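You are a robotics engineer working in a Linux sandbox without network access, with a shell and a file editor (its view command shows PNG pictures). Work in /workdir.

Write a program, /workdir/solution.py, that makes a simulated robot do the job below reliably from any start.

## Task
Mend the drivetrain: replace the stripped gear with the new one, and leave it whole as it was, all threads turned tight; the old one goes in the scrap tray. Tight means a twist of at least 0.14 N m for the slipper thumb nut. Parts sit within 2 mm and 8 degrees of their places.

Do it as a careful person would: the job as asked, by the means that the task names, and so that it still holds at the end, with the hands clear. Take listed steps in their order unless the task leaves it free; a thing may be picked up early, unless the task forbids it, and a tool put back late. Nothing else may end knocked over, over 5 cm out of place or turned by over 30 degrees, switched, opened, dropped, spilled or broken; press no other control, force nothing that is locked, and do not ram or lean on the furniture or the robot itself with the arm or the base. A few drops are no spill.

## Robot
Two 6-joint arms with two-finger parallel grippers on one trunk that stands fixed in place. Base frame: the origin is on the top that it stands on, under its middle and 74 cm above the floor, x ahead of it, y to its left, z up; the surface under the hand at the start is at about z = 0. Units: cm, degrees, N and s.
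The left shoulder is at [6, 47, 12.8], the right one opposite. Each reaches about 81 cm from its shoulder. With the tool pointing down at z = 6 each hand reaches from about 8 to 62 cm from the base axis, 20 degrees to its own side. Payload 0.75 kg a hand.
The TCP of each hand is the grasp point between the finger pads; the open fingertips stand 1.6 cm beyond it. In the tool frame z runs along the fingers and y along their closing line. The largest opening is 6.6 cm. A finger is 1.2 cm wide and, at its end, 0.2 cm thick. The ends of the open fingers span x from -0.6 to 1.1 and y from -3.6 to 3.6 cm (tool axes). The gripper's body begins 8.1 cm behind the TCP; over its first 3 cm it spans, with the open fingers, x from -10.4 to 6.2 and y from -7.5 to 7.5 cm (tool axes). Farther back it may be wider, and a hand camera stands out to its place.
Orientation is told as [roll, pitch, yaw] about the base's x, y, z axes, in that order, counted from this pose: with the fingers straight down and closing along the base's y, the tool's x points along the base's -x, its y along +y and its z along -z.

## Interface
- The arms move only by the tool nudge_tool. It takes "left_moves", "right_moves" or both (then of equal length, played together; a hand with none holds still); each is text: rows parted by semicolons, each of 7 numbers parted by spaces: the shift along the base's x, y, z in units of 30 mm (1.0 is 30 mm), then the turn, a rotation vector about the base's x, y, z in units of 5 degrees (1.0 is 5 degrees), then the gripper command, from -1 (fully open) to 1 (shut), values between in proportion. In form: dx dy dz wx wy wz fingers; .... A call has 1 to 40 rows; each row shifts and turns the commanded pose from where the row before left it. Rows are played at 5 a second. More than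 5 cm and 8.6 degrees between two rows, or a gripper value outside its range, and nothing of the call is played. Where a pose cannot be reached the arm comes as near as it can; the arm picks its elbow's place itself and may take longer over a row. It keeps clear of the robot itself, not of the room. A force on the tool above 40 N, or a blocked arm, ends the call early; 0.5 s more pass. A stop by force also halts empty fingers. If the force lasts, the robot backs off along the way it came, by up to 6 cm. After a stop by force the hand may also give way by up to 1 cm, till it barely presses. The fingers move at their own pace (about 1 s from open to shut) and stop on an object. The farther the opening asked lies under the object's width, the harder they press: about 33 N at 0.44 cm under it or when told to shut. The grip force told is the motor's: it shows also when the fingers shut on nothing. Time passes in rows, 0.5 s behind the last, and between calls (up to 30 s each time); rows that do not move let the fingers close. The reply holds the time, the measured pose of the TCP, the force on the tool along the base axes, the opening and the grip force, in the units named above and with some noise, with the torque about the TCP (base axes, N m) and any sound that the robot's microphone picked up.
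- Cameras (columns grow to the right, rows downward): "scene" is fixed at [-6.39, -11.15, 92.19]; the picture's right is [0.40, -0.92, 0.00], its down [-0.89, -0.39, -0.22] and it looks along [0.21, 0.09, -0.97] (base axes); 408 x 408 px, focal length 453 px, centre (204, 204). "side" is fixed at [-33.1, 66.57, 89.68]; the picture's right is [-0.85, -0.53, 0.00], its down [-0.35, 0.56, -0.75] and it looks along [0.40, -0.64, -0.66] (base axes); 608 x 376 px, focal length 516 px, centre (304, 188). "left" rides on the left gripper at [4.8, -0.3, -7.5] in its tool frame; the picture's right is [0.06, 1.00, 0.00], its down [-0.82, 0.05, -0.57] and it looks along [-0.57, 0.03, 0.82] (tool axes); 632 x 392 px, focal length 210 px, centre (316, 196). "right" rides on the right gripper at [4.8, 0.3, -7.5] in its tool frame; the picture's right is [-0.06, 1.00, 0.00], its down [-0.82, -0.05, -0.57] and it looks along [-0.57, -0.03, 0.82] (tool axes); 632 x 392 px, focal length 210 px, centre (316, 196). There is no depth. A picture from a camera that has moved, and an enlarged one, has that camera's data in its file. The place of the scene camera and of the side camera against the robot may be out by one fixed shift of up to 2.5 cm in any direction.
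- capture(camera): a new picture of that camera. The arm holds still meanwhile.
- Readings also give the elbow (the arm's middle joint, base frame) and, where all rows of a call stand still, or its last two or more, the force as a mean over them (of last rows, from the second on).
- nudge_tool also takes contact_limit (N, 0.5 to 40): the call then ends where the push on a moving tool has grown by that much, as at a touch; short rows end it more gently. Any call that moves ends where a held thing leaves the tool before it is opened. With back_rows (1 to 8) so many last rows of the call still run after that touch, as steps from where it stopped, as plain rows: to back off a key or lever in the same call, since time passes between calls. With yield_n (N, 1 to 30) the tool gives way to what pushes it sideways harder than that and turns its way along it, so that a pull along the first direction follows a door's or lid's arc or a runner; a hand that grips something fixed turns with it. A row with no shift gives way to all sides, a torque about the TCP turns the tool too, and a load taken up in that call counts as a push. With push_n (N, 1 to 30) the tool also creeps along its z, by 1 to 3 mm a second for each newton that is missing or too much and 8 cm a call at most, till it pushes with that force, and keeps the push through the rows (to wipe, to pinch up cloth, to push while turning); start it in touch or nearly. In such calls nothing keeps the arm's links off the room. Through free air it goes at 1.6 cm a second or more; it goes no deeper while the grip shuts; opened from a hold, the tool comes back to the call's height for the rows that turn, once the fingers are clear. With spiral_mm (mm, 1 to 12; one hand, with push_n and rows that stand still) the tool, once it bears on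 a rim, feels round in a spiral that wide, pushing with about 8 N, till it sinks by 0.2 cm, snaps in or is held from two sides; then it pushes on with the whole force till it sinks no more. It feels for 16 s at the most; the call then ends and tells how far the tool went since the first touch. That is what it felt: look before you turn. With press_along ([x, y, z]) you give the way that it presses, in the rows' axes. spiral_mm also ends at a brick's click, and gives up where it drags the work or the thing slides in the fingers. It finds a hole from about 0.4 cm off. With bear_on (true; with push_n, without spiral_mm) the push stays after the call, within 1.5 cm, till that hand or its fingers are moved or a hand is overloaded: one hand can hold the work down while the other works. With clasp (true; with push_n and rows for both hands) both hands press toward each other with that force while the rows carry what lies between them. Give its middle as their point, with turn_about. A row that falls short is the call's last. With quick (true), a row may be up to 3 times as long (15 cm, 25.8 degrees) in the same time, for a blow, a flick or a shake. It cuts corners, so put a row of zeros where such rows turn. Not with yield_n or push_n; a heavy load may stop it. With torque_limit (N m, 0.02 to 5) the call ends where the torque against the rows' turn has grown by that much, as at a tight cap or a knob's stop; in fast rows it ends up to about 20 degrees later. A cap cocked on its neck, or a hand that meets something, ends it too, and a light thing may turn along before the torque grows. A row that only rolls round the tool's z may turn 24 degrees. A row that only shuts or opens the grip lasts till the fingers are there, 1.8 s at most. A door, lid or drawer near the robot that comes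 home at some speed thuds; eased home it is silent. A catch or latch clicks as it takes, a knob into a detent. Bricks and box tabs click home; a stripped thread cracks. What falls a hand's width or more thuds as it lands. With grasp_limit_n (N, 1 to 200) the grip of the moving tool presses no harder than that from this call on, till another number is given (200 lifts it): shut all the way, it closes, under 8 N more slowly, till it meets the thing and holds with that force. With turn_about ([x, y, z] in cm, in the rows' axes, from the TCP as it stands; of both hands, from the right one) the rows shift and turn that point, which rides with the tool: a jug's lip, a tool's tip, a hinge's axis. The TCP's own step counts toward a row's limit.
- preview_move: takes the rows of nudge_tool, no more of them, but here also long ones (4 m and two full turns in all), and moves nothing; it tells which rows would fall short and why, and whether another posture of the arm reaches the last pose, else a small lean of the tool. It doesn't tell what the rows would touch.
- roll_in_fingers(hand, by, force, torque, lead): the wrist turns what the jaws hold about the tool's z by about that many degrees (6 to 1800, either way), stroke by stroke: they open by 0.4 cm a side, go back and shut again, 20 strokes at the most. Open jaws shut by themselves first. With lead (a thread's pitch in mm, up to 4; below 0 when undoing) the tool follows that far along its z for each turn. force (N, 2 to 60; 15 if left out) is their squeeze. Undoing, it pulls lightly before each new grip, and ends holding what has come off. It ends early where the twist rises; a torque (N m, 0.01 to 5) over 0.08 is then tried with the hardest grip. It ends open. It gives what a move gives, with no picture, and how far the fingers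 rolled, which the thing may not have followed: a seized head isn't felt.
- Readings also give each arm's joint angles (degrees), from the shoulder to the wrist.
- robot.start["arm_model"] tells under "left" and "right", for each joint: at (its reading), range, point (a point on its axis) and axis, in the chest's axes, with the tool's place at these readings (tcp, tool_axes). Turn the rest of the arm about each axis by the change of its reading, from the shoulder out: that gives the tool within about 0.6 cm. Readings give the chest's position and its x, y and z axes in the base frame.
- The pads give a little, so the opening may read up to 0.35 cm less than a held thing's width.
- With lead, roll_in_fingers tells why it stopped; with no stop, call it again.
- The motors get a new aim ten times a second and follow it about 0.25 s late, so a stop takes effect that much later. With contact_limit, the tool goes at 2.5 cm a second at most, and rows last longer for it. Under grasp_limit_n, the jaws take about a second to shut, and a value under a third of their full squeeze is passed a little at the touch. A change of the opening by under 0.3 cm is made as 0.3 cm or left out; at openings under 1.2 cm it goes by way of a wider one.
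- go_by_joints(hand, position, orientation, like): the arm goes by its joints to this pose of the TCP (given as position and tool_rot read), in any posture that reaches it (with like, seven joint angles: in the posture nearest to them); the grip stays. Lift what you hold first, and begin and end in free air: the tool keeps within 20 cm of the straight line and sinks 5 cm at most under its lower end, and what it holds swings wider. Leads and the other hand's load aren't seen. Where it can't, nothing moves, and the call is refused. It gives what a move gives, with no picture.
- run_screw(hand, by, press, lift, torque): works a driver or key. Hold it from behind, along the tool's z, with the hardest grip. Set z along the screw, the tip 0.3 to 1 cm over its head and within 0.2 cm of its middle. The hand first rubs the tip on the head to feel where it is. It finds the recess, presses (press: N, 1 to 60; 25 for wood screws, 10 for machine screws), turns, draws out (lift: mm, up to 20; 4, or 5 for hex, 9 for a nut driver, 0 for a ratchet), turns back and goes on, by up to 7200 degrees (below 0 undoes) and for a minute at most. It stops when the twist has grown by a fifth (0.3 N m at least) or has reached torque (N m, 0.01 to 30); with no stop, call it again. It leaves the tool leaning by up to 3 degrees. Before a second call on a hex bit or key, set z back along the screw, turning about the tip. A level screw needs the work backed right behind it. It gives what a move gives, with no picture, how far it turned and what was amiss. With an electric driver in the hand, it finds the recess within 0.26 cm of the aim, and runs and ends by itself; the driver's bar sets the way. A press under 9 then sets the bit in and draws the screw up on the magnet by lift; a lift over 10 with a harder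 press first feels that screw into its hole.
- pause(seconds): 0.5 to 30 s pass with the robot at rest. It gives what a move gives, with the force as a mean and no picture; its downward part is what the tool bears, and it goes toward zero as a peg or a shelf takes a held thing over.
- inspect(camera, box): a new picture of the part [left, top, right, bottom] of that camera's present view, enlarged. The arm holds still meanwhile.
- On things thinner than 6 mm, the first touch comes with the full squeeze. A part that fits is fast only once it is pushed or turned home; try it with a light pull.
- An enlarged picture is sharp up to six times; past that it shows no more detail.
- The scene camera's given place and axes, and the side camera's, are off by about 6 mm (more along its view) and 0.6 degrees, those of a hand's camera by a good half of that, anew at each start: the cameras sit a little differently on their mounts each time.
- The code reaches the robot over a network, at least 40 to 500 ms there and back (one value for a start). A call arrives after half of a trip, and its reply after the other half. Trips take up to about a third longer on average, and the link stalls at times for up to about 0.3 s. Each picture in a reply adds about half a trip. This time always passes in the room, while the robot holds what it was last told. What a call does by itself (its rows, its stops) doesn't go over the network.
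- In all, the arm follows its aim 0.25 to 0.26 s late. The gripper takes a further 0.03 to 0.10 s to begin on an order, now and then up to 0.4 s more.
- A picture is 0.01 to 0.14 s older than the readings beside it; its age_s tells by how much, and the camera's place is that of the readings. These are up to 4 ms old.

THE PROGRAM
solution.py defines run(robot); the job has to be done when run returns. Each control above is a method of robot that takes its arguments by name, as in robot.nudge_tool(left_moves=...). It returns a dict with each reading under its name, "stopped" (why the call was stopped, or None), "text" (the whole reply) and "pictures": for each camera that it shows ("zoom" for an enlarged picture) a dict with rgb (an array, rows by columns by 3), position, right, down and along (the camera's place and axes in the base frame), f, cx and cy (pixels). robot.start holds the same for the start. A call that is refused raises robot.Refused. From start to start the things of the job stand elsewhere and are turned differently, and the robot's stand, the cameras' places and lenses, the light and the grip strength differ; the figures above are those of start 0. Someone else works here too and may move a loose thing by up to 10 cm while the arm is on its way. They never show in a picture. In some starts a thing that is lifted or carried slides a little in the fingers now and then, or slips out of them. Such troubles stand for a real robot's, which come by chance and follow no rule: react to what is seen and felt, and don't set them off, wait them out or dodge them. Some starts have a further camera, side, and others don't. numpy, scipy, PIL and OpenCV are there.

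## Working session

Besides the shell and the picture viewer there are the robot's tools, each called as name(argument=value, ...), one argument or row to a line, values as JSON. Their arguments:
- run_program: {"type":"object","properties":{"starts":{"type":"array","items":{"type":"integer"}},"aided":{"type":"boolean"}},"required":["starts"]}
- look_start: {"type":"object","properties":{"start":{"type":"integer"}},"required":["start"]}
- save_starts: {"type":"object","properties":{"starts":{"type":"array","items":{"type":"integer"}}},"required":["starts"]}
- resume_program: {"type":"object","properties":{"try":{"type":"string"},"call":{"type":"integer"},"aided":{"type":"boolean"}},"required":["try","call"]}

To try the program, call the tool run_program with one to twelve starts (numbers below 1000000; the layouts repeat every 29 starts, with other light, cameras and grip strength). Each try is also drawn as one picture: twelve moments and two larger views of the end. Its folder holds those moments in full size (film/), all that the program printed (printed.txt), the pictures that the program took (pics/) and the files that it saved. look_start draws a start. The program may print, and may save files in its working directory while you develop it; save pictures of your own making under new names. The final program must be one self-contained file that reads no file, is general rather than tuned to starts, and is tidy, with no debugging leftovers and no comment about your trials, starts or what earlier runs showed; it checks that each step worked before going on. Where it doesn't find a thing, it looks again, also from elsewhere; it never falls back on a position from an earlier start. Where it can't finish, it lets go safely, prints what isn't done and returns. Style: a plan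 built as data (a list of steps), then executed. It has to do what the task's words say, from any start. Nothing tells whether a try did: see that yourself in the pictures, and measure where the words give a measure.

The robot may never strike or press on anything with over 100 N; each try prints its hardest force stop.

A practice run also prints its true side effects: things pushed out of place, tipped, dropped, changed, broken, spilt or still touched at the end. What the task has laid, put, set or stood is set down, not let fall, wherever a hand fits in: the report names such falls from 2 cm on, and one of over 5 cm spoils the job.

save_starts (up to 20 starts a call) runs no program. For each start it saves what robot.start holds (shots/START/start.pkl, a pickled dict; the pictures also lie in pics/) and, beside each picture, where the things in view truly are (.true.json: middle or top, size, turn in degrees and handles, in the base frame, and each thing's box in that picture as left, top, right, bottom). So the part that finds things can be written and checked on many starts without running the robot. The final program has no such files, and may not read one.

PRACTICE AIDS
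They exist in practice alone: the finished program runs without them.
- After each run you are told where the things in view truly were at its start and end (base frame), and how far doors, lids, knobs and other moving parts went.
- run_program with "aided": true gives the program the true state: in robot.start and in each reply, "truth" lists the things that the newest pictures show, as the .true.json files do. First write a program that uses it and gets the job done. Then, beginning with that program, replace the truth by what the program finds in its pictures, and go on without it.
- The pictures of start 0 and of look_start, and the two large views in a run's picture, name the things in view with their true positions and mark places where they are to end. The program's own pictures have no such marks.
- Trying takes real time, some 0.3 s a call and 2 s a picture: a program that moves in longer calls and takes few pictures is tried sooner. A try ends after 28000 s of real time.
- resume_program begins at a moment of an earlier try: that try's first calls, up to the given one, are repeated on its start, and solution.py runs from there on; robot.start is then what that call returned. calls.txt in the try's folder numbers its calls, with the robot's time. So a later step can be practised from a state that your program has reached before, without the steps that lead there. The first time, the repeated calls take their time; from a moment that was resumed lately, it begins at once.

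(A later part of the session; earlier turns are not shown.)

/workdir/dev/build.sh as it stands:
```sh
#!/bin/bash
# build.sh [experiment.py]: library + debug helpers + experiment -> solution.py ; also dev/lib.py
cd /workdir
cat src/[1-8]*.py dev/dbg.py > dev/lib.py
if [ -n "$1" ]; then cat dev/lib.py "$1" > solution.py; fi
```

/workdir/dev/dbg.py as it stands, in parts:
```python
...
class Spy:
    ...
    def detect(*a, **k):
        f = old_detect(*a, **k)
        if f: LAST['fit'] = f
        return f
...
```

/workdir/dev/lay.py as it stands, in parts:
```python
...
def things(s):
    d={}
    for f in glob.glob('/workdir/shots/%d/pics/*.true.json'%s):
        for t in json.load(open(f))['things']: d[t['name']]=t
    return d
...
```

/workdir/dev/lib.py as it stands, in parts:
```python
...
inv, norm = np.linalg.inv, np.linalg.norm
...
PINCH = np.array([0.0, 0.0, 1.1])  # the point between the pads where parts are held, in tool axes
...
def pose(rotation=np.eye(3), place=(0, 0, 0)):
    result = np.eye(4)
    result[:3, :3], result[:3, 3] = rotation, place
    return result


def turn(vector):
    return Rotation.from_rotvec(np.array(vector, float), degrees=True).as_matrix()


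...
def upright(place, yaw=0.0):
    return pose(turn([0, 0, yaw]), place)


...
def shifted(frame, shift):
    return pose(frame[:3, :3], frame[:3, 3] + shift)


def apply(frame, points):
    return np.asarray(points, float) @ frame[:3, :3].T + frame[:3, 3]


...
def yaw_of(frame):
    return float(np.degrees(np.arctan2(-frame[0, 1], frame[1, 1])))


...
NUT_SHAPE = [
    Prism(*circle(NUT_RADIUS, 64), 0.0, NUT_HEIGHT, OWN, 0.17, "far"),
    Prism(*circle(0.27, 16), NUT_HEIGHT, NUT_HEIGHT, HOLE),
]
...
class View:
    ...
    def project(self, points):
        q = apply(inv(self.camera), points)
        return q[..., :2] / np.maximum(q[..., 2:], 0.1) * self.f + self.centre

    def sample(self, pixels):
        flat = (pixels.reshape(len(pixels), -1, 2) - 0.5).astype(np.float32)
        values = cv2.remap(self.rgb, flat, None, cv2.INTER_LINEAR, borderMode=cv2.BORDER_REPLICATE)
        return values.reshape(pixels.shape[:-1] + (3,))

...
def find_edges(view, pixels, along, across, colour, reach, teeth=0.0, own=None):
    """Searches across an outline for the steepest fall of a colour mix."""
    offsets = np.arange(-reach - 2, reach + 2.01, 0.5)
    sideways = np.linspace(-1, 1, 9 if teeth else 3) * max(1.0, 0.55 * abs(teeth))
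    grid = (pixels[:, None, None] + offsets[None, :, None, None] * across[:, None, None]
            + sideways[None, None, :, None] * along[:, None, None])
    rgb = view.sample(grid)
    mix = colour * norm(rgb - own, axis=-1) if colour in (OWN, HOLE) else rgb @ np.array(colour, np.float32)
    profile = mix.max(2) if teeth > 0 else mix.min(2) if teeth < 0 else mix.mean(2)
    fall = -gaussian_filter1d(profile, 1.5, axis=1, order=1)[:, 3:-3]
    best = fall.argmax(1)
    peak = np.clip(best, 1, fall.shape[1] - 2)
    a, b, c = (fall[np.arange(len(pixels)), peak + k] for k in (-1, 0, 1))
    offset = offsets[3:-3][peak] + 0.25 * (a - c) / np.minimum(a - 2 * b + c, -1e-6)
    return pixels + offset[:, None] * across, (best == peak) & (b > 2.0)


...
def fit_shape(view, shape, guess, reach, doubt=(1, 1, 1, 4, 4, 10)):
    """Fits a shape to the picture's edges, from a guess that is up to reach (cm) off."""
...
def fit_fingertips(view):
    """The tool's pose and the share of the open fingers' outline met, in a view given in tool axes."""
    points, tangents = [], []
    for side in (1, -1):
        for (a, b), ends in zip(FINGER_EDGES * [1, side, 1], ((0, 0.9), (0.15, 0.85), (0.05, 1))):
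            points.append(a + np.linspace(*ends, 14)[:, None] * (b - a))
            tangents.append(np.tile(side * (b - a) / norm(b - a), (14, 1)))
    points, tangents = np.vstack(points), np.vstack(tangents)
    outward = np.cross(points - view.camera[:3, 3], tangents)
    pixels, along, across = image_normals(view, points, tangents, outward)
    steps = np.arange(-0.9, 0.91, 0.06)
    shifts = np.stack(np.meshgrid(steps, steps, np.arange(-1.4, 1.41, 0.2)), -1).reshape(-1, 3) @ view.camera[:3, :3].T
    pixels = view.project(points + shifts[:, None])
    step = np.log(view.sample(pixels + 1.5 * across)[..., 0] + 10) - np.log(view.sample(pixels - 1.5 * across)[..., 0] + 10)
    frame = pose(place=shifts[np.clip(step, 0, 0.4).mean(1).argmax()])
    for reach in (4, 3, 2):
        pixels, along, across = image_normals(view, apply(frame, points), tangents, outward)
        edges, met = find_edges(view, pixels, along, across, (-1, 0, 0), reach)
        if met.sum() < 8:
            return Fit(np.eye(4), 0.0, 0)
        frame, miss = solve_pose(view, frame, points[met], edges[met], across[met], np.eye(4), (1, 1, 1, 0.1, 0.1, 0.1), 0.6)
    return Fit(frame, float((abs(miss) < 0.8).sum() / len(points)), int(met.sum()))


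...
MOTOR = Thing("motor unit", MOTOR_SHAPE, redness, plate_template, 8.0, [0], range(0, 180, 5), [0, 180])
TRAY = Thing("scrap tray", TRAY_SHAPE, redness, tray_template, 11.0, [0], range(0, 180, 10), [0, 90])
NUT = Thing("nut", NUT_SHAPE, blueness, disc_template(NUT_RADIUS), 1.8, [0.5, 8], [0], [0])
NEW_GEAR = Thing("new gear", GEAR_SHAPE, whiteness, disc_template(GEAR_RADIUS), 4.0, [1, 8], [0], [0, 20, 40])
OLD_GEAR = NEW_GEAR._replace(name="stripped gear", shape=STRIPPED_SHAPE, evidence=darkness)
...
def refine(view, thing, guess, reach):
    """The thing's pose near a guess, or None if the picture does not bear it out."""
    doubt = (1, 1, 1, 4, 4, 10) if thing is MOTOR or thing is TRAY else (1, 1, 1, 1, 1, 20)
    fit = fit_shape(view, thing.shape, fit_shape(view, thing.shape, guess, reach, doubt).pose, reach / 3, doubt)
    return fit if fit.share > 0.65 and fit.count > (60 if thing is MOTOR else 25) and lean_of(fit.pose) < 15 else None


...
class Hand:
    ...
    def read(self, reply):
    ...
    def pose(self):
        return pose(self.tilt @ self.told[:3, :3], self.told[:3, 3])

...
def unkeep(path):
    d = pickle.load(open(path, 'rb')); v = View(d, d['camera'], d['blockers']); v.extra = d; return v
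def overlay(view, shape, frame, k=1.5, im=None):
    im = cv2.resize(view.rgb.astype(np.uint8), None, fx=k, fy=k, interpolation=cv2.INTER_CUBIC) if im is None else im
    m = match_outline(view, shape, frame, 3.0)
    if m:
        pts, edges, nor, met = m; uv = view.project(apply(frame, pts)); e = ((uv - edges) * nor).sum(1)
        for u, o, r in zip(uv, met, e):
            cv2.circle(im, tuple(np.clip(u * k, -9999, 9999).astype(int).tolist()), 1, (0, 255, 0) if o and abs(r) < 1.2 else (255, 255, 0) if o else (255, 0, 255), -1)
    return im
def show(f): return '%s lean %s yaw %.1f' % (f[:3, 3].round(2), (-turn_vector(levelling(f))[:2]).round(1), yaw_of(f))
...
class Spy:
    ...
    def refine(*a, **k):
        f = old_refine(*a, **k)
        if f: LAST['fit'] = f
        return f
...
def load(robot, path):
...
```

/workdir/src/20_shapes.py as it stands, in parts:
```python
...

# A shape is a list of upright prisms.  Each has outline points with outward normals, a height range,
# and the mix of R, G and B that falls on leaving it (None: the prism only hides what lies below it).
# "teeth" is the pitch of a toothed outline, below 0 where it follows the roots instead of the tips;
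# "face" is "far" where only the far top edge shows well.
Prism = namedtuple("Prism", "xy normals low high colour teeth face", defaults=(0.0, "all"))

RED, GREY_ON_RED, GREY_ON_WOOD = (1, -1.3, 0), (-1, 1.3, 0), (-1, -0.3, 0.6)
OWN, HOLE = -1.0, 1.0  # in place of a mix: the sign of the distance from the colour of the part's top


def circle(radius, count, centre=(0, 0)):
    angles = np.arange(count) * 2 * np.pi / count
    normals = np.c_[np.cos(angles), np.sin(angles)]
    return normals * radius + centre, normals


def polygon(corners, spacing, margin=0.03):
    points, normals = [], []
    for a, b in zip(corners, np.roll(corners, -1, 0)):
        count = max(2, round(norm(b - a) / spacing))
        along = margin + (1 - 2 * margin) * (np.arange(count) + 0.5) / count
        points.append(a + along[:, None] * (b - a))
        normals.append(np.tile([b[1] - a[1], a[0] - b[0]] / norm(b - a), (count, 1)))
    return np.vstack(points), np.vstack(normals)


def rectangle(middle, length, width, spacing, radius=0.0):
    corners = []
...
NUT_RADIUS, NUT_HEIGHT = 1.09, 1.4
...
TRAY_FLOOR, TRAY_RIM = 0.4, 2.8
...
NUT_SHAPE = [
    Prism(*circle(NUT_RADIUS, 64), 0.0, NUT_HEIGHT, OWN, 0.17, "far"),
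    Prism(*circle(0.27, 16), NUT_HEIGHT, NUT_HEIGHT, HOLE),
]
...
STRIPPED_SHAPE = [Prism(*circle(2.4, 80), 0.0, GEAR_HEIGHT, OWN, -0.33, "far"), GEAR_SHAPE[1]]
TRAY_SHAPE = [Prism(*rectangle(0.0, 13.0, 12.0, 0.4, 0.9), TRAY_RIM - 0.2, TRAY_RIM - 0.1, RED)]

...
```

View /workdir/dev/m.png

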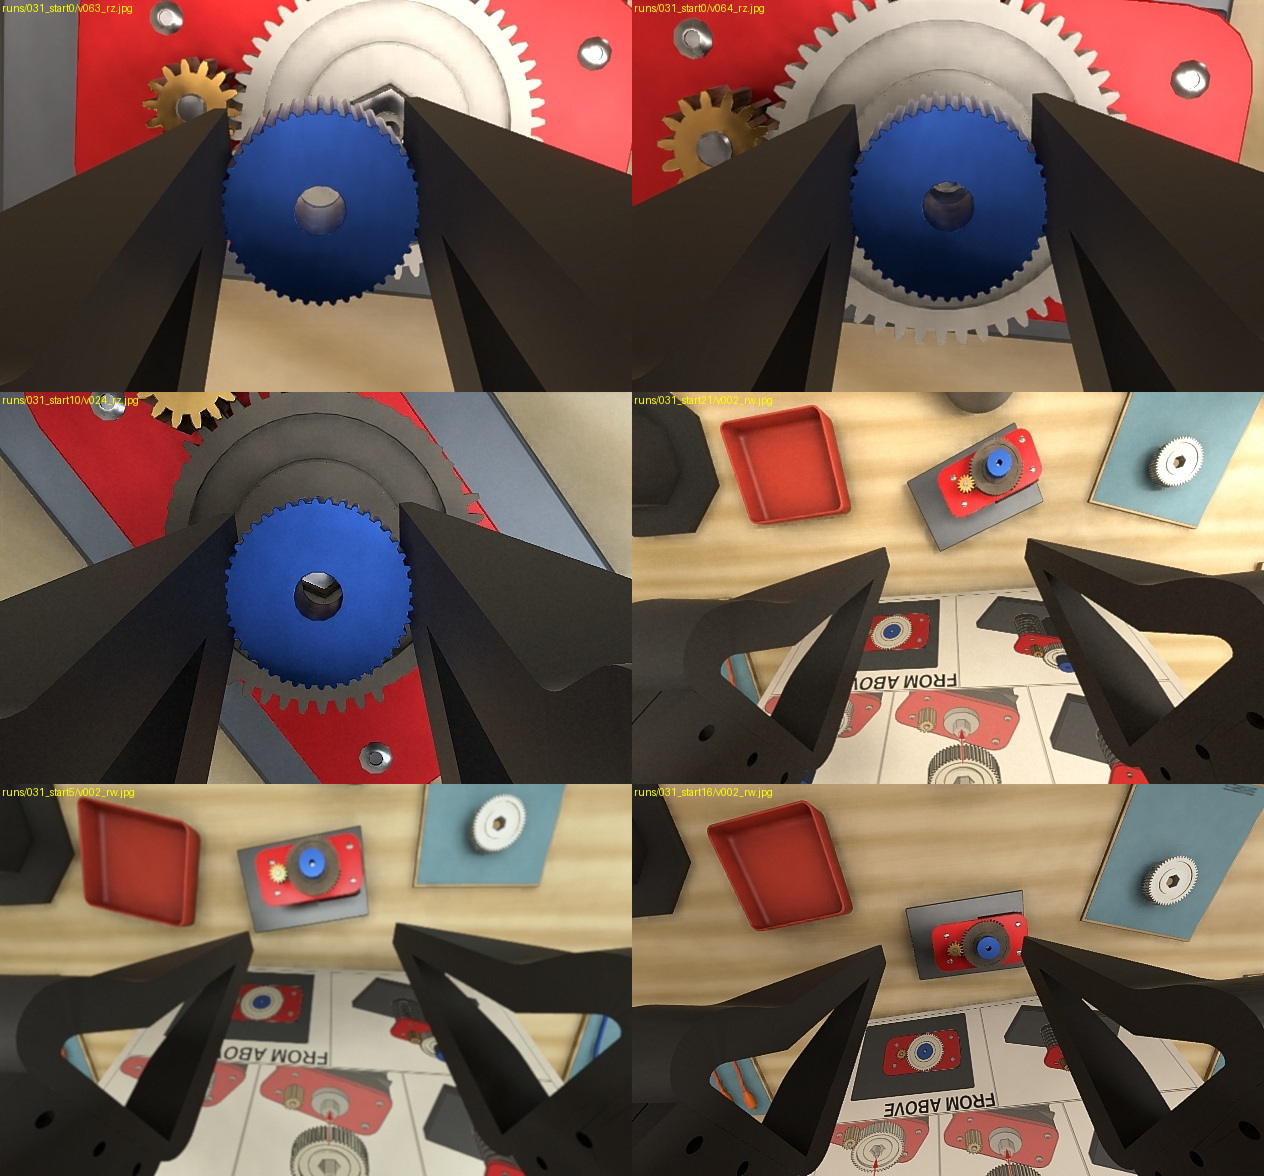

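```bash
cd /workdir; cat dev/lay.py; cat > dev/t1.py <<'E'
import sys; sys.path.insert(0,'dev')
from lib import *
import json,glob
for s in (0,5,16,21,10):
    for t in json.load(open(glob.glob('shots/%d/pics/*scene.true.json'%s)[0] if glob.glob('shots/%d/pics/*scene.true.json'%s) else glob.glob('shots/%d/*scene*.true.json'%s)[0])):
        if 'scrap' in t['name']: print(s,t)
ims=[]
for f,seat in (('runs/031_start0/v064_rz.pkl',None),('runs/031_start10/v024_rz.pkl',None),('runs/031_start0/v063_rz.pkl',None)):
    v=unkeep(f); v.blockers=[]; tool=v.extra['tool']
    g=upright(apply(tool,PINCH)+[0.05,0,-1.0])
    fit=fit_shape(v,NUT_SHAPE,fit_shape(v,NUT_SHAPE,g,0.4,(1,1,1,1,1,20)).pose,0.13,(1,1,1,1,1,20)); print(fit.share,fit.count,show(fit.pose),show(g))
    ims.append(overlay(v,NUT_SHAPE,fit.pose,1.5)[:, 250:700])
cv2.imwrite('dev/m.png',np.hstack(ims)[...,::-1])
E
python3 dev/t1.py
```

```text
import json,glob,numpy as np,cv2
ims=[]
def things(s):
    d={}
    for f in glob.glob('/workdir/shots/%d/pics/*.true.json'%s):
        for t in json.load(open(f))['things']: d[t['name']]=t
    return d
if __name__=='__main__':
  for s in range(29):
    im=np.full((220,330,3),255,np.uint8); k=3.6
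    P=lambda x,y:(int(165-y*k),int(200-x*k))
    for n,t in things(s).items():
        if 'size' not in t or 'centre' not in t: continue
        a=np.radians(t['yaw']);R=np.array([[np.cos(a),-np.sin(a)],[np.sin(a),np.cos(a)]])
        c=np.array([[1,1],[-1,1],[-1,-1],[1,-1]])*np.array(t['size'][:2])/2@R.T+t['centre'][:2]
        col={'motor unit':(0,0,0),'scrap tray':(0,0,255),'spares board':(200,150,0),'leaflet':(0,160,0)}.get(n,(150,150,150))
        cv2.polylines(im,[np.array([P(*p) for p in c])],True,col,1)
    cv2.circle(im,P(0,0),int(5*k),(0,0,0),1); cv2.circle(im,P(6,-47),int(9*k),(0,0,0),1); cv2.circle(im,P(6,47),int(9*k),(0,0,0),1)
    cv2.putText(im,str(s),(3,15),0,0.5,(0,0,0)); im[-1]=0; im[:,-1]=0
    ims.append(im)
  ims.append(ims[0]*0)
  cv2.imwrite('/workdir/dev/m.png',np.vstack([np.hstack(ims[i:i+5]) for i in range(0,30,5)]))Traceback (most recent call last):
  File "/workdir/dev/t1.py", line 6, in <module>
    if 'scrap' in t['name']: print(s,t)
                  ~^^^^^^^^
TypeError: string indices must be integers, not 'str'
```

View /workdir/dev/m.png

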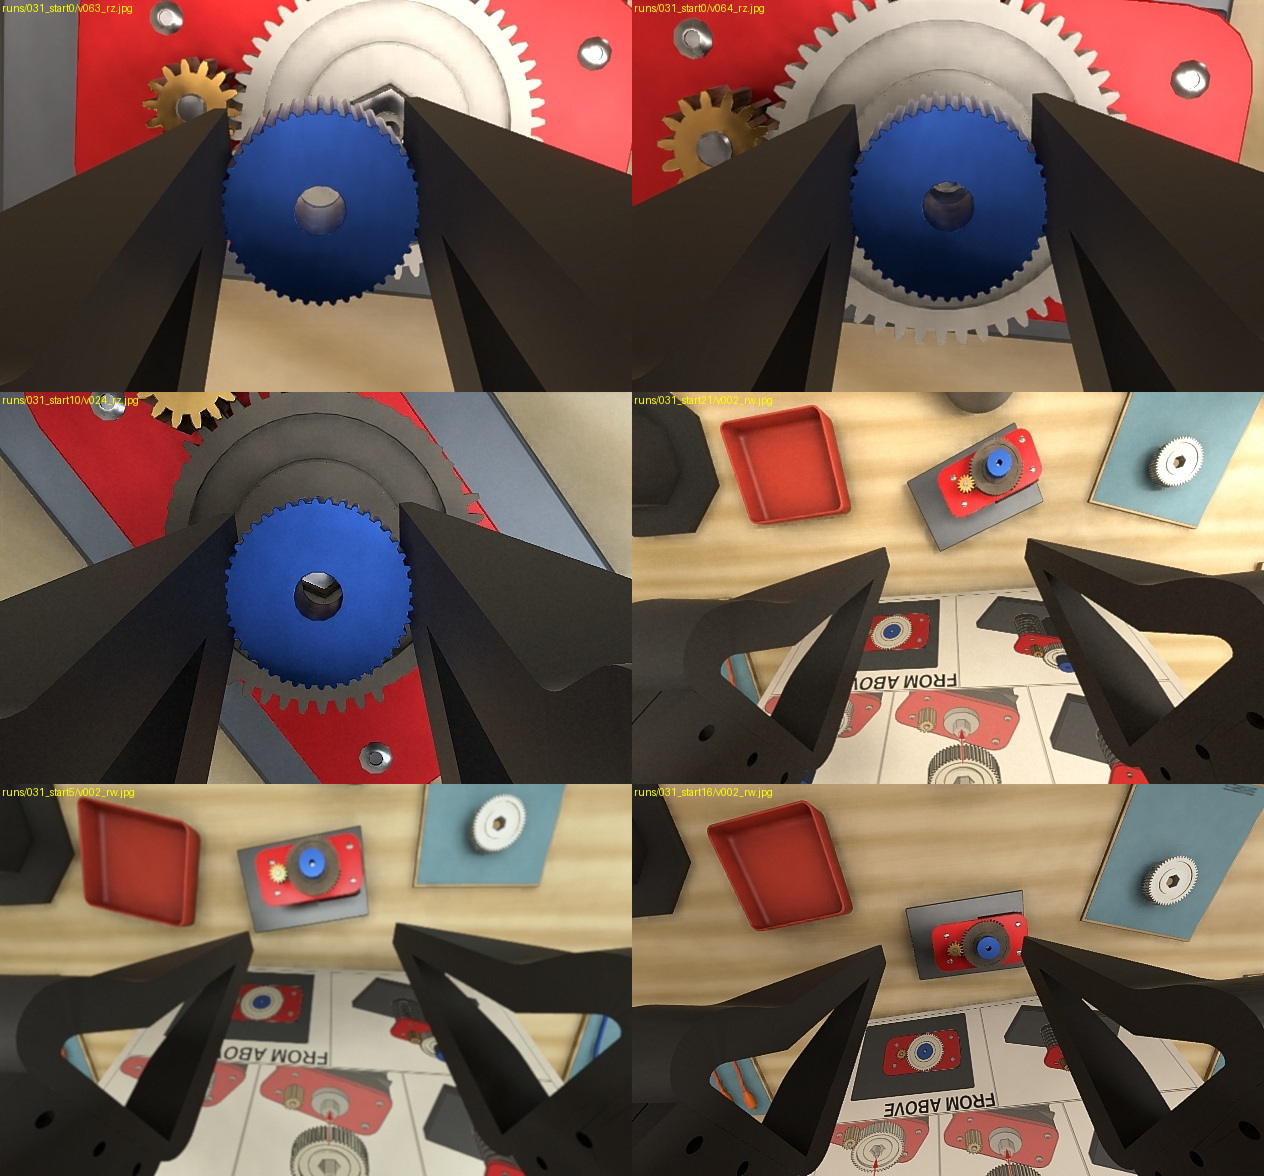

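```bash
cd /workdir; cat > dev/t1.py <<'E'
import sys; sys.path.insert(0,'dev')
from lib import *
from lay import things
for s in range(0,40,3): 
    t=things(s); print(s,t['scrap tray']['size'],t.get('scrap',{}).get('size'),t['motor unit']['size'],t['spares board']['size'])
ims=[]
for f,seat in (('runs/031_start0/v064_rz.pkl',None),('runs/031_start10/v024_rz.pkl',None),('runs/031_start0/v063_rz.pkl',None)):
    v=unkeep(f); v.blockers=[]; tool=v.extra['tool']
    g=upright(apply(tool,PINCH)+[0.05,0,-1.0])
    fit=fit_shape(v,NUT_SHAPE,fit_shape(v,NUT_SHAPE,g,0.4,(1,1,1,1,1,20)).pose,0.13,(1,1,1,1,1,20)); print(fit.share,fit.count,show(fit.pose),show(g))
    ims.append(overlay(v,NUT_SHAPE,fit.pose,1.5)[:, 250:700])
cv2.imwrite('dev/m.png',np.hstack(ims)[...,::-1])
E
python3 dev/t1.py
```

```text
0 [13.0, 12.0, 2.8] [12.4, 11.4] [15.0, 10.0, 9.0] [15.0, 17.0, 1.9]
3 [13.0, 12.0, 2.8] [12.4, 11.4] [15.0, 10.0, 9.0] [15.0, 17.0, 1.9]
6 [13.0, 12.0, 2.8] [12.4, 11.4] [15.0, 10.0, 9.0] [15.0, 17.0, 1.9]
9 [13.0, 12.0, 2.8] [12.4, 11.4] [15.0, 10.0, 9.0] [15.0, 17.0, 1.9]
12 [13.0, 12.0, 2.8] [12.4, 11.4] [15.0, 10.0, 9.0] [15.0, 17.0, 1.9]
15 [13.0, 12.0, 2.8] [12.4, 11.4] [15.0, 10.0, 9.0] [15.0, 17.0, 1.9]
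18 [13.0, 12.0, 2.8] [12.4, 11.4] [15.0, 10.0, 9.0] [15.0, 17.0, 1.9]
21 [13.0, 12.0, 2.8] [12.4, 11.4] [15.0, 10.0, 9.0] [15.0, 17.0, 1.9]
24 [13.0, 12.0, 2.8] [12.4, 11.4] [15.0, 10.0, 9.0] [15.0, 17.0, 1.9]
27 [13.0, 12.0, 2.8] [12.4, 11.4] [15.0, 10.0, 9.0] [15.0, 17.0, 1.9]
30 [13.0, 12.0, 2.8] [12.4, 11.4] [15.0, 10.0, 9.0] [15.0, 17.0, 1.9]
33 [13.0, 12.0, 2.8] [12.4, 11.4] [15.0, 10.0, 9.0] [15.0, 17.0, 1.9]Traceback (most recent call last):
  File "/workdir/dev/t1.py", line 5, in <module>
    t=things(s); print(s,t['scrap tray']['size'],t.get('scrap',{}).get('size'),t['motor unit']['size'],t['spares board']['size'])
                                                                                                       ~^^^^^^^^^^^^^^^^
KeyError: 'spares board'
```

View /workdir/dev/m.png

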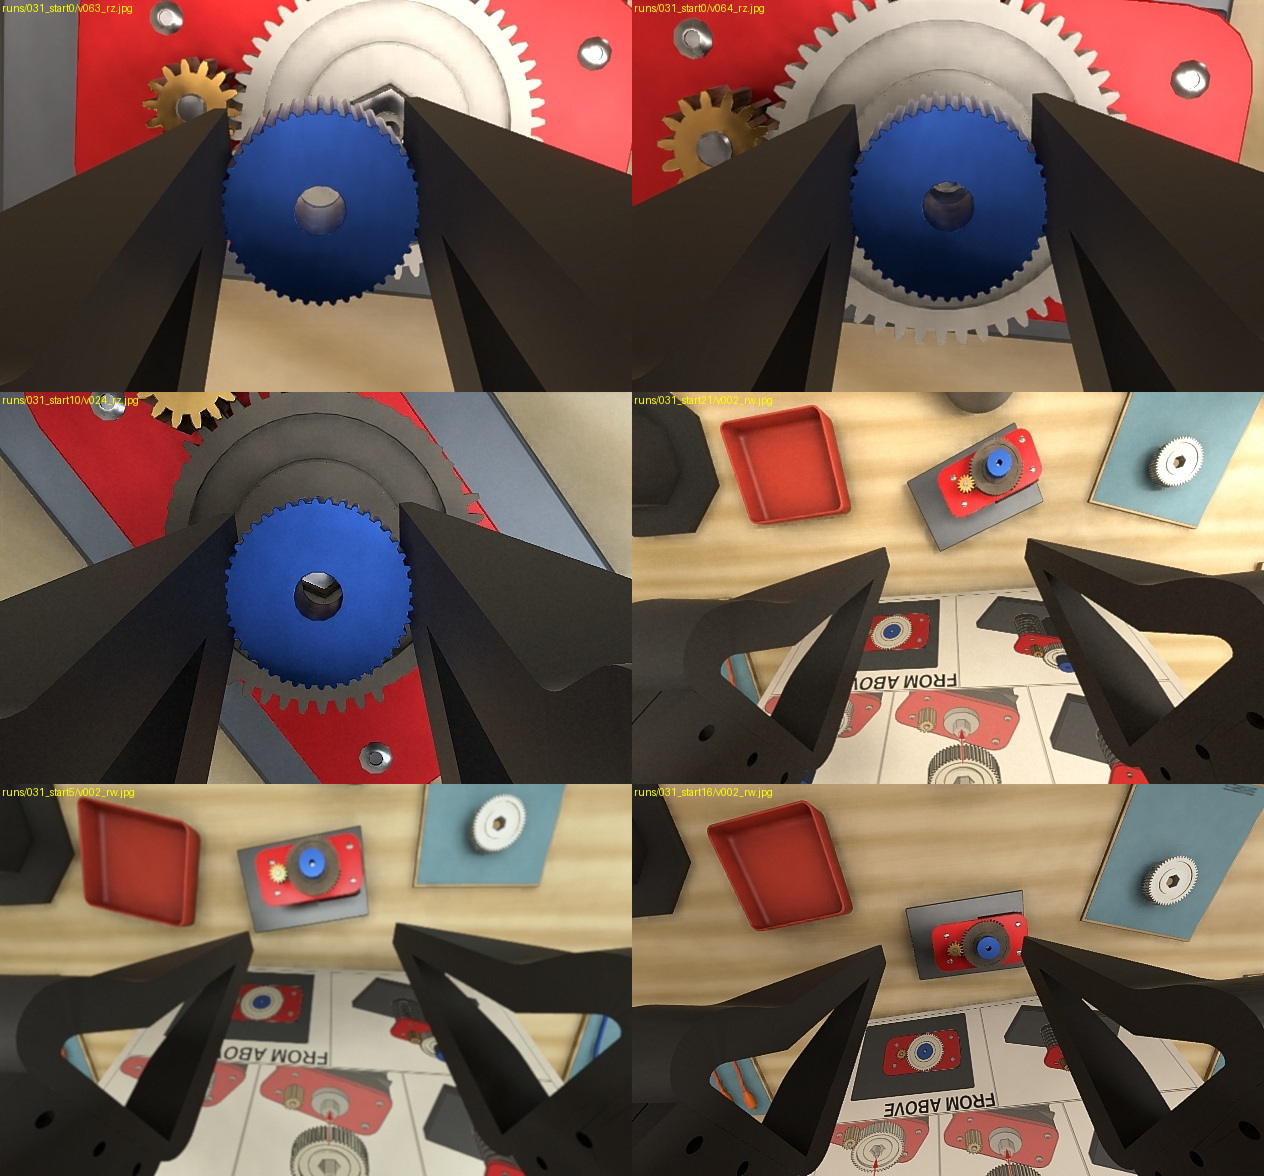

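```bash
cd /workdir; rm dev/m.png; sed -i '4,5d' dev/t1.py; cat >> dev/t1.py <<'E'
ims=[]
for s in (21,5,16):
    v=unkeep('runs/031_start%d/v002_rw.pkl'%s)
    fit=detect(v,TRAY,(21,-4),lambda p:True); print(show(fit.pose),fit.share)
    ims.append(overlay(v,TRAY_SHAPE,fit.pose,2.5)[:450,130:580])
cv2.imwrite('dev/m.png',np.vstack([cv2.imread('dev/m.png'),np.hstack(ims)[...,::-1]]))
E
python3 dev/t1.py
```

```text
0.0 0 [18.49 -0.32 10.74] lean [ 0.1 -0.1] yaw 0.8 [18.47 -0.4  10.23] lean [-0. -0.] yaw -0.0
0.8767123287671232 64 [16.19 -4.15 10.98] lean [ 0.5 -0.9] yaw -0.5 [16.22 -4.17 10.9 ] lean [-0. -0.] yaw -0.0
0.75 45 [19.44 -1.18 12.4 ] lean [-0.6  0.7] yaw 0.7 [19.38 -1.24 12.5 ] lean [-0. -0.] yaw -0.0
[  9.3  -24.6   -2.09] lean [-0.6  0.3] yaw 4.1 0.8615384615384616
[ 11.85 -26.38  -2.21] lean [-1.   0.3] yaw 163.3 0.8076923076923077
[ 12.96 -24.22  -1.48] lean [-0.8 -0. ] yaw 7.5 0.8615384615384616
```

View /workdir/dev/m.png

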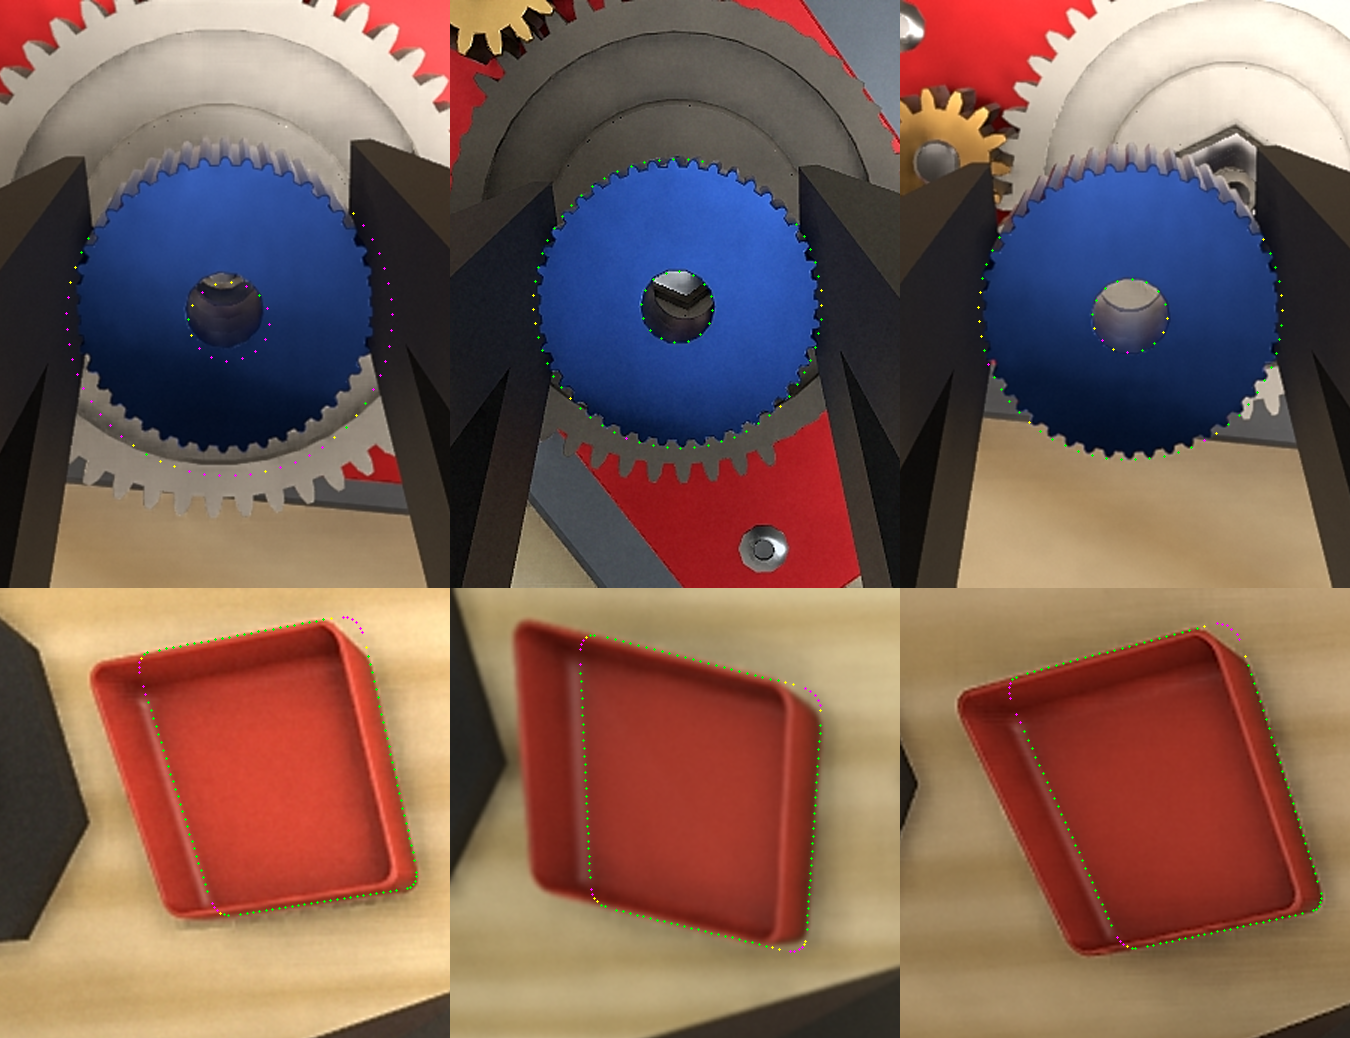

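```bash
cd /workdir; cat > dev/ds.py <<'E'
"""dataset of (view file, thing, reference pose, held) from the logs"""
import sys; sys.path.insert(0,'dev')
from lib import *
import re,glob,os
TH={t.name:t for t in (NUT,NEW_GEAR,OLD_GEAR,MOTOR,TRAY)}
num=r'\[([-\d. e]+)\] lean \[([-\d. e]+)\] yaw ([-\d.]+)'
def mk(m):
    p=np.array(m[0].split(),float); l=np.array(m[1].split(),float)
    return pose(turn([l[0],l[1],0])@turn([0,0,float(m[2])]),p)
def cases(pattern='runs/0[23]*'):
    for d in sorted(glob.glob(pattern)):
        if not os.path.exists(d+'/printed.txt'): continue
        for l in open(d+'/printed.txt'):
            m=re.match(r'  load (v\d+) ([a-z ]+) '+num,l)
            if m:
                f=glob.glob(d+'/'+m[1]+'_*.pkl')
                if f: yield f[0],m[2],mk(m.groups()[2:]),True
            m=re.match(r'  see (v\d+) [lr] ([a-z ]+?) (?:WIDE )?'+num,l)
            if m:
                f=glob.glob(d+'/'+m[1]+'_*.pkl')
                if f: yield f[0],m[2],mk(m.groups()[2:]),False
def case(c):
    f,name,ref,isheld=c; v=unkeep(f)
    if isheld:
        tool=v.extra['tool']; v.blockers=[]
        ref=shifted(pose(turn([0,0,yaw_of(tool)]))@ref,apply(tool,PINCH))
    return v,TH[name],ref
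if __name__=='__main__':
    from collections import Counter
    print(Counter((c[1],c[3]) for c in cases()))
E
python3 dev/ds.py; nproc
python3 - <<'E'
import re
p='/workdir/src/20_shapes.py'; s=open(p).read()
old=s[s.index('# A shape is a list'):s.index('def circle')]
new='''# A shape is a list of upright prisms.  Each has outline points with outward normals, a height range,
# and a measure of colour that falls on leaving it (None: the prism only hides what lies below it).
# "teeth" is the pitch of a toothed outline, below 0 where it follows the roots instead of the tips;
# "face" is "far" where only the far top edge shows well.
Prism = namedtuple("Prism", "xy normals low high colour teeth face", defaults=(0.0, "all"))


def tint(*mix):
    return lambda rgb, top: rgb @ np.float32(mix)


def opposite(colour):
    return lambda rgb, top: -colour(rgb, top)


def blue(rgb, top):
    return 150 * np.maximum(rgb @ np.float32([-0.4, -0.6, 1]), 0) / (rgb[..., 2] + 30)


def like_top(rgb, top):
    return -norm(rgb - top, axis=-1)


RED, GREY_ON_RED, GREY_ON_WOOD, DARK = tint(1, -1.3, 0), tint(-1, 1.3, 0), tint(-1, -0.3, 0.6), tint(-1, 0, 0)


'''
s=s.replace(old,new)
s=s.replace('NUT_HEIGHT, OWN, 0.17','NUT_HEIGHT, blue, 0.17').replace('NUT_HEIGHT, NUT_HEIGHT, HOLE','NUT_HEIGHT, NUT_HEIGHT, opposite(blue)')
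s=s.replace('OWN','like_top').replace('HOLE','opposite(like_top)').replace('Dlike_top','DOWN')
s=s.replace('0.9), TRAY_RIM - 0.2, TRAY_RIM - 0.1, RED)','0.9), 0.2, TRAY_RIM - 0.1, RED)')
open(p,'w').write(s)
p='/workdir/src/30_vision.py'; s=open(p).read()
s=s.replace('''    rgb = view.sample(grid)
    mix = colour * norm(rgb - own, axis=-1) if colour in (OWN, HOLE) else rgb @ np.array(colour, np.float32)
''','''    mix = colour(view.sample(grid), own)
''').replace('(-1, 0, 0), reach','DARK, reach').replace('steepest fall of a colour mix','steepest fall of a measure of colour')
open(p,'w').write(s)
E
dev/build.sh
cat > dev/t2.py <<'E'
from ds import *
import lib
from multiprocessing import Pool
def variants(th):
    sh=th.shape
    def w(c): return th._replace(shape=[sh[0]._replace(colour=c),sh[1]._replace(colour=opposite(c))])
    out={'own':w(like_top)}
    if th is NUT: out['blue']=w(blue)
    else:
        for cap in (60,100): out['sat%d'%cap]=w(lambda rgb,top,cap=cap:-1.5*cap*np.tanh(norm(rgb-top,axis=-1)/cap))
    return out
def one(c):
    cv2.setNumThreads(1)
    v,th,ref=case(c); rng=np.random.default_rng(1); res={}
    gs=[ref@pose(turn(rng.normal(size=3)*[1,1,3]),rng.normal(size=3)*[.12,.12,.1]) for _ in range(4)]
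    for n,t in variants(th).items():
        r=[]
        for g in gs:
            f=refine(v,t,g,0.4 if c[3] else 0.6)
            r.append(np.r_[apply(f.pose,[0,0,th.shape[0].high])-apply(ref,[0,0,th.shape[0].high]),f.share] if f else np.full(4,np.nan))
        res[n]=np.array(r)
    return c,res
if __name__=='__main__':
    cs=[c for c in cases() if c[1] in sys.argv[1:]]
    with Pool(4) as p: R=p.map(one,cs)
    for key in sorted({(c[1],c[3]) for c in cs}):
        rr=[r for c,r in R if (c[1],c[3])==key]
        for n in rr[0]:
            a=np.concatenate([r[n] for r in rr]); ok=~np.isnan(a[:,0]); b=a[ok]
            print(key,n,len(a),'none',(~ok).sum(),'off>.1',(norm(b[:,:2],axis=1)>.1).sum(),'mean',b.mean(0),'sd',b.std(0),'share5%',np.percentile(b[:,3],5).round(2))
E
cd /workdir; PYTHONPATH=dev OMP_NUM_THREADS=1 python3 dev/t2.py nut "new gear" "stripped gear"
```

```text
Counter({('motor unit', False): 521, ('nut', True): 43, ('new gear', False): 22, ('new gear', True): 21, ('scrap tray', False): 19, ('nut', False): 17, ('stripped gear', True): 8})
2Traceback (most recent call last):
  File "/workdir/dev/t2.py", line 1, in <module>
    from ds import *
  File "/workdir/dev/ds.py", line 3, in <module>
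    from lib import *
  File "/workdir/dev/lib.py", line 10, in <module>
    import cv2
ModuleNotFoundError: No module named 'cv2'
```

```bash
cd /workdir; OMP_NUM_THREADS=1 python3 dev/t2.py nut "new gear" "stripped gear"
```

```text
('new gear', False) own 88 none 0 off>.1 0 mean [ 0.001  0.001 -0.001  0.99 ] sd [0.006 0.006 0.018 0.02 ] share5% 0.95
('new gear', False) sat60 88 none 0 off>.1 16 mean [-0.013  0.049 -0.158  0.968] sd [0.044 0.107 0.211 0.056] share5% 0.83
('new gear', False) sat100 88 none 0 off>.1 16 mean [-0.018  0.032 -0.117  0.989] sd [0.077 0.065 0.196 0.037] share5% 0.95
('new gear', True) own 84 none 0 off>.1 0 mean [ 0.001  0.    -0.001  0.836] sd [0.004 0.004 0.009 0.05 ] share5% 0.74
('new gear', True) sat60 84 none 0 off>.1 0 mean [ 0.001  0.005 -0.02   0.818] sd [0.006 0.01  0.023 0.051] share5% 0.73
('new gear', True) sat100 84 none 0 off>.1 0 mean [ 0.001  0.002 -0.01   0.851] sd [0.005 0.007 0.016 0.041] share5% 0.78
('nut', False) own 68 none 0 off>.1 0 mean [0.001 0.001 0.001 0.979] sd [0.003 0.003 0.008 0.031] share5% 0.92
('nut', False) blue 68 none 0 off>.1 0 mean [ 0.002 -0.003  0.046  0.926] sd [0.006 0.004 0.034 0.046] share5% 0.83
('nut', True) own 172 none 5 off>.1 0 mean [ 0.001  0.    -0.001  0.854] sd [0.003 0.004 0.009 0.093] share5% 0.7
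('nut', True) blue 172 none 0 off>.1 0 mean [-0.    -0.001  0.041  0.811] sd [0.012 0.012 0.059 0.067] share5% 0.71
('stripped gear', True) own 32 none 0 off>.1 0 mean [-0.001 -0.003 -0.002  0.868] sd [0.002 0.001 0.003 0.035] share5% 0.79
('stripped gear', True) sat60 32 none 2 off>.1 0 mean [ 0.001 -0.005 -0.021  0.882] sd [0.004 0.003 0.01  0.069] share5% 0.78
('stripped gear', True) sat100 32 none 0 off>.1 0 mean [-0.001 -0.004 -0.01   0.884] sd [0.003 0.001 0.006 0.047] share5% 0.8
```

```bash
cd /workdir; cat > dev/t3.py <<'E'
from ds import *
R=[]
for c in cases():
    if c[1]=='nut' and c[3]:
        v,th,ref=case(c); f=refine(v,th,ref,0.4); R.append((f.share,c,v,f,f.pose[:3,3]-ref[:3,3]))
R.sort(key=lambda r:r[0]); ims=[]
for s,c,v,f,d in R[:4]+sorted(R,key=lambda r:-abs(r[4][2]))[:4]:
    print(c[0],round(s,2),d); u=(v.project(apply(f.pose,[0,0,1.4]))*1.5).astype(int)
    im=np.pad(overlay(v,NUT_SHAPE,f.pose,1.5),((200,200),(200,200),(0,0))); ims.append(im[u[1]+20:u[1]+380,u[0]+20:u[0]+380])
cv2.imwrite('dev/m.png',np.vstack([np.hstack(ims[:4]),np.hstack(ims[4:])])[...,::-1])
E
python3 dev/t3.py
```

```text
runs/025_start15/v028_rz.pkl 0.66 [0.029 0.02  0.117]
runs/026_start15/v028_rz.pkl 0.68 [0.031 0.014 0.115]
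runs/026_start9/v057_rz.pkl 0.7 [ 0.024 -0.016  0.051]
runs/026_start9/v059_rz.pkl 0.72 [ 0.021 -0.013  0.054]
runs/031_start5/v025_rz.pkl 0.74 [-0.043 -0.014  0.135]
runs/025_start19/v030_rz.pkl 0.75 [ 0.04  -0.001  0.121]
runs/025_start15/v028_rz.pkl 0.66 [0.029 0.02  0.117]
runs/026_start15/v028_rz.pkl 0.68 [0.031 0.014 0.115]
```

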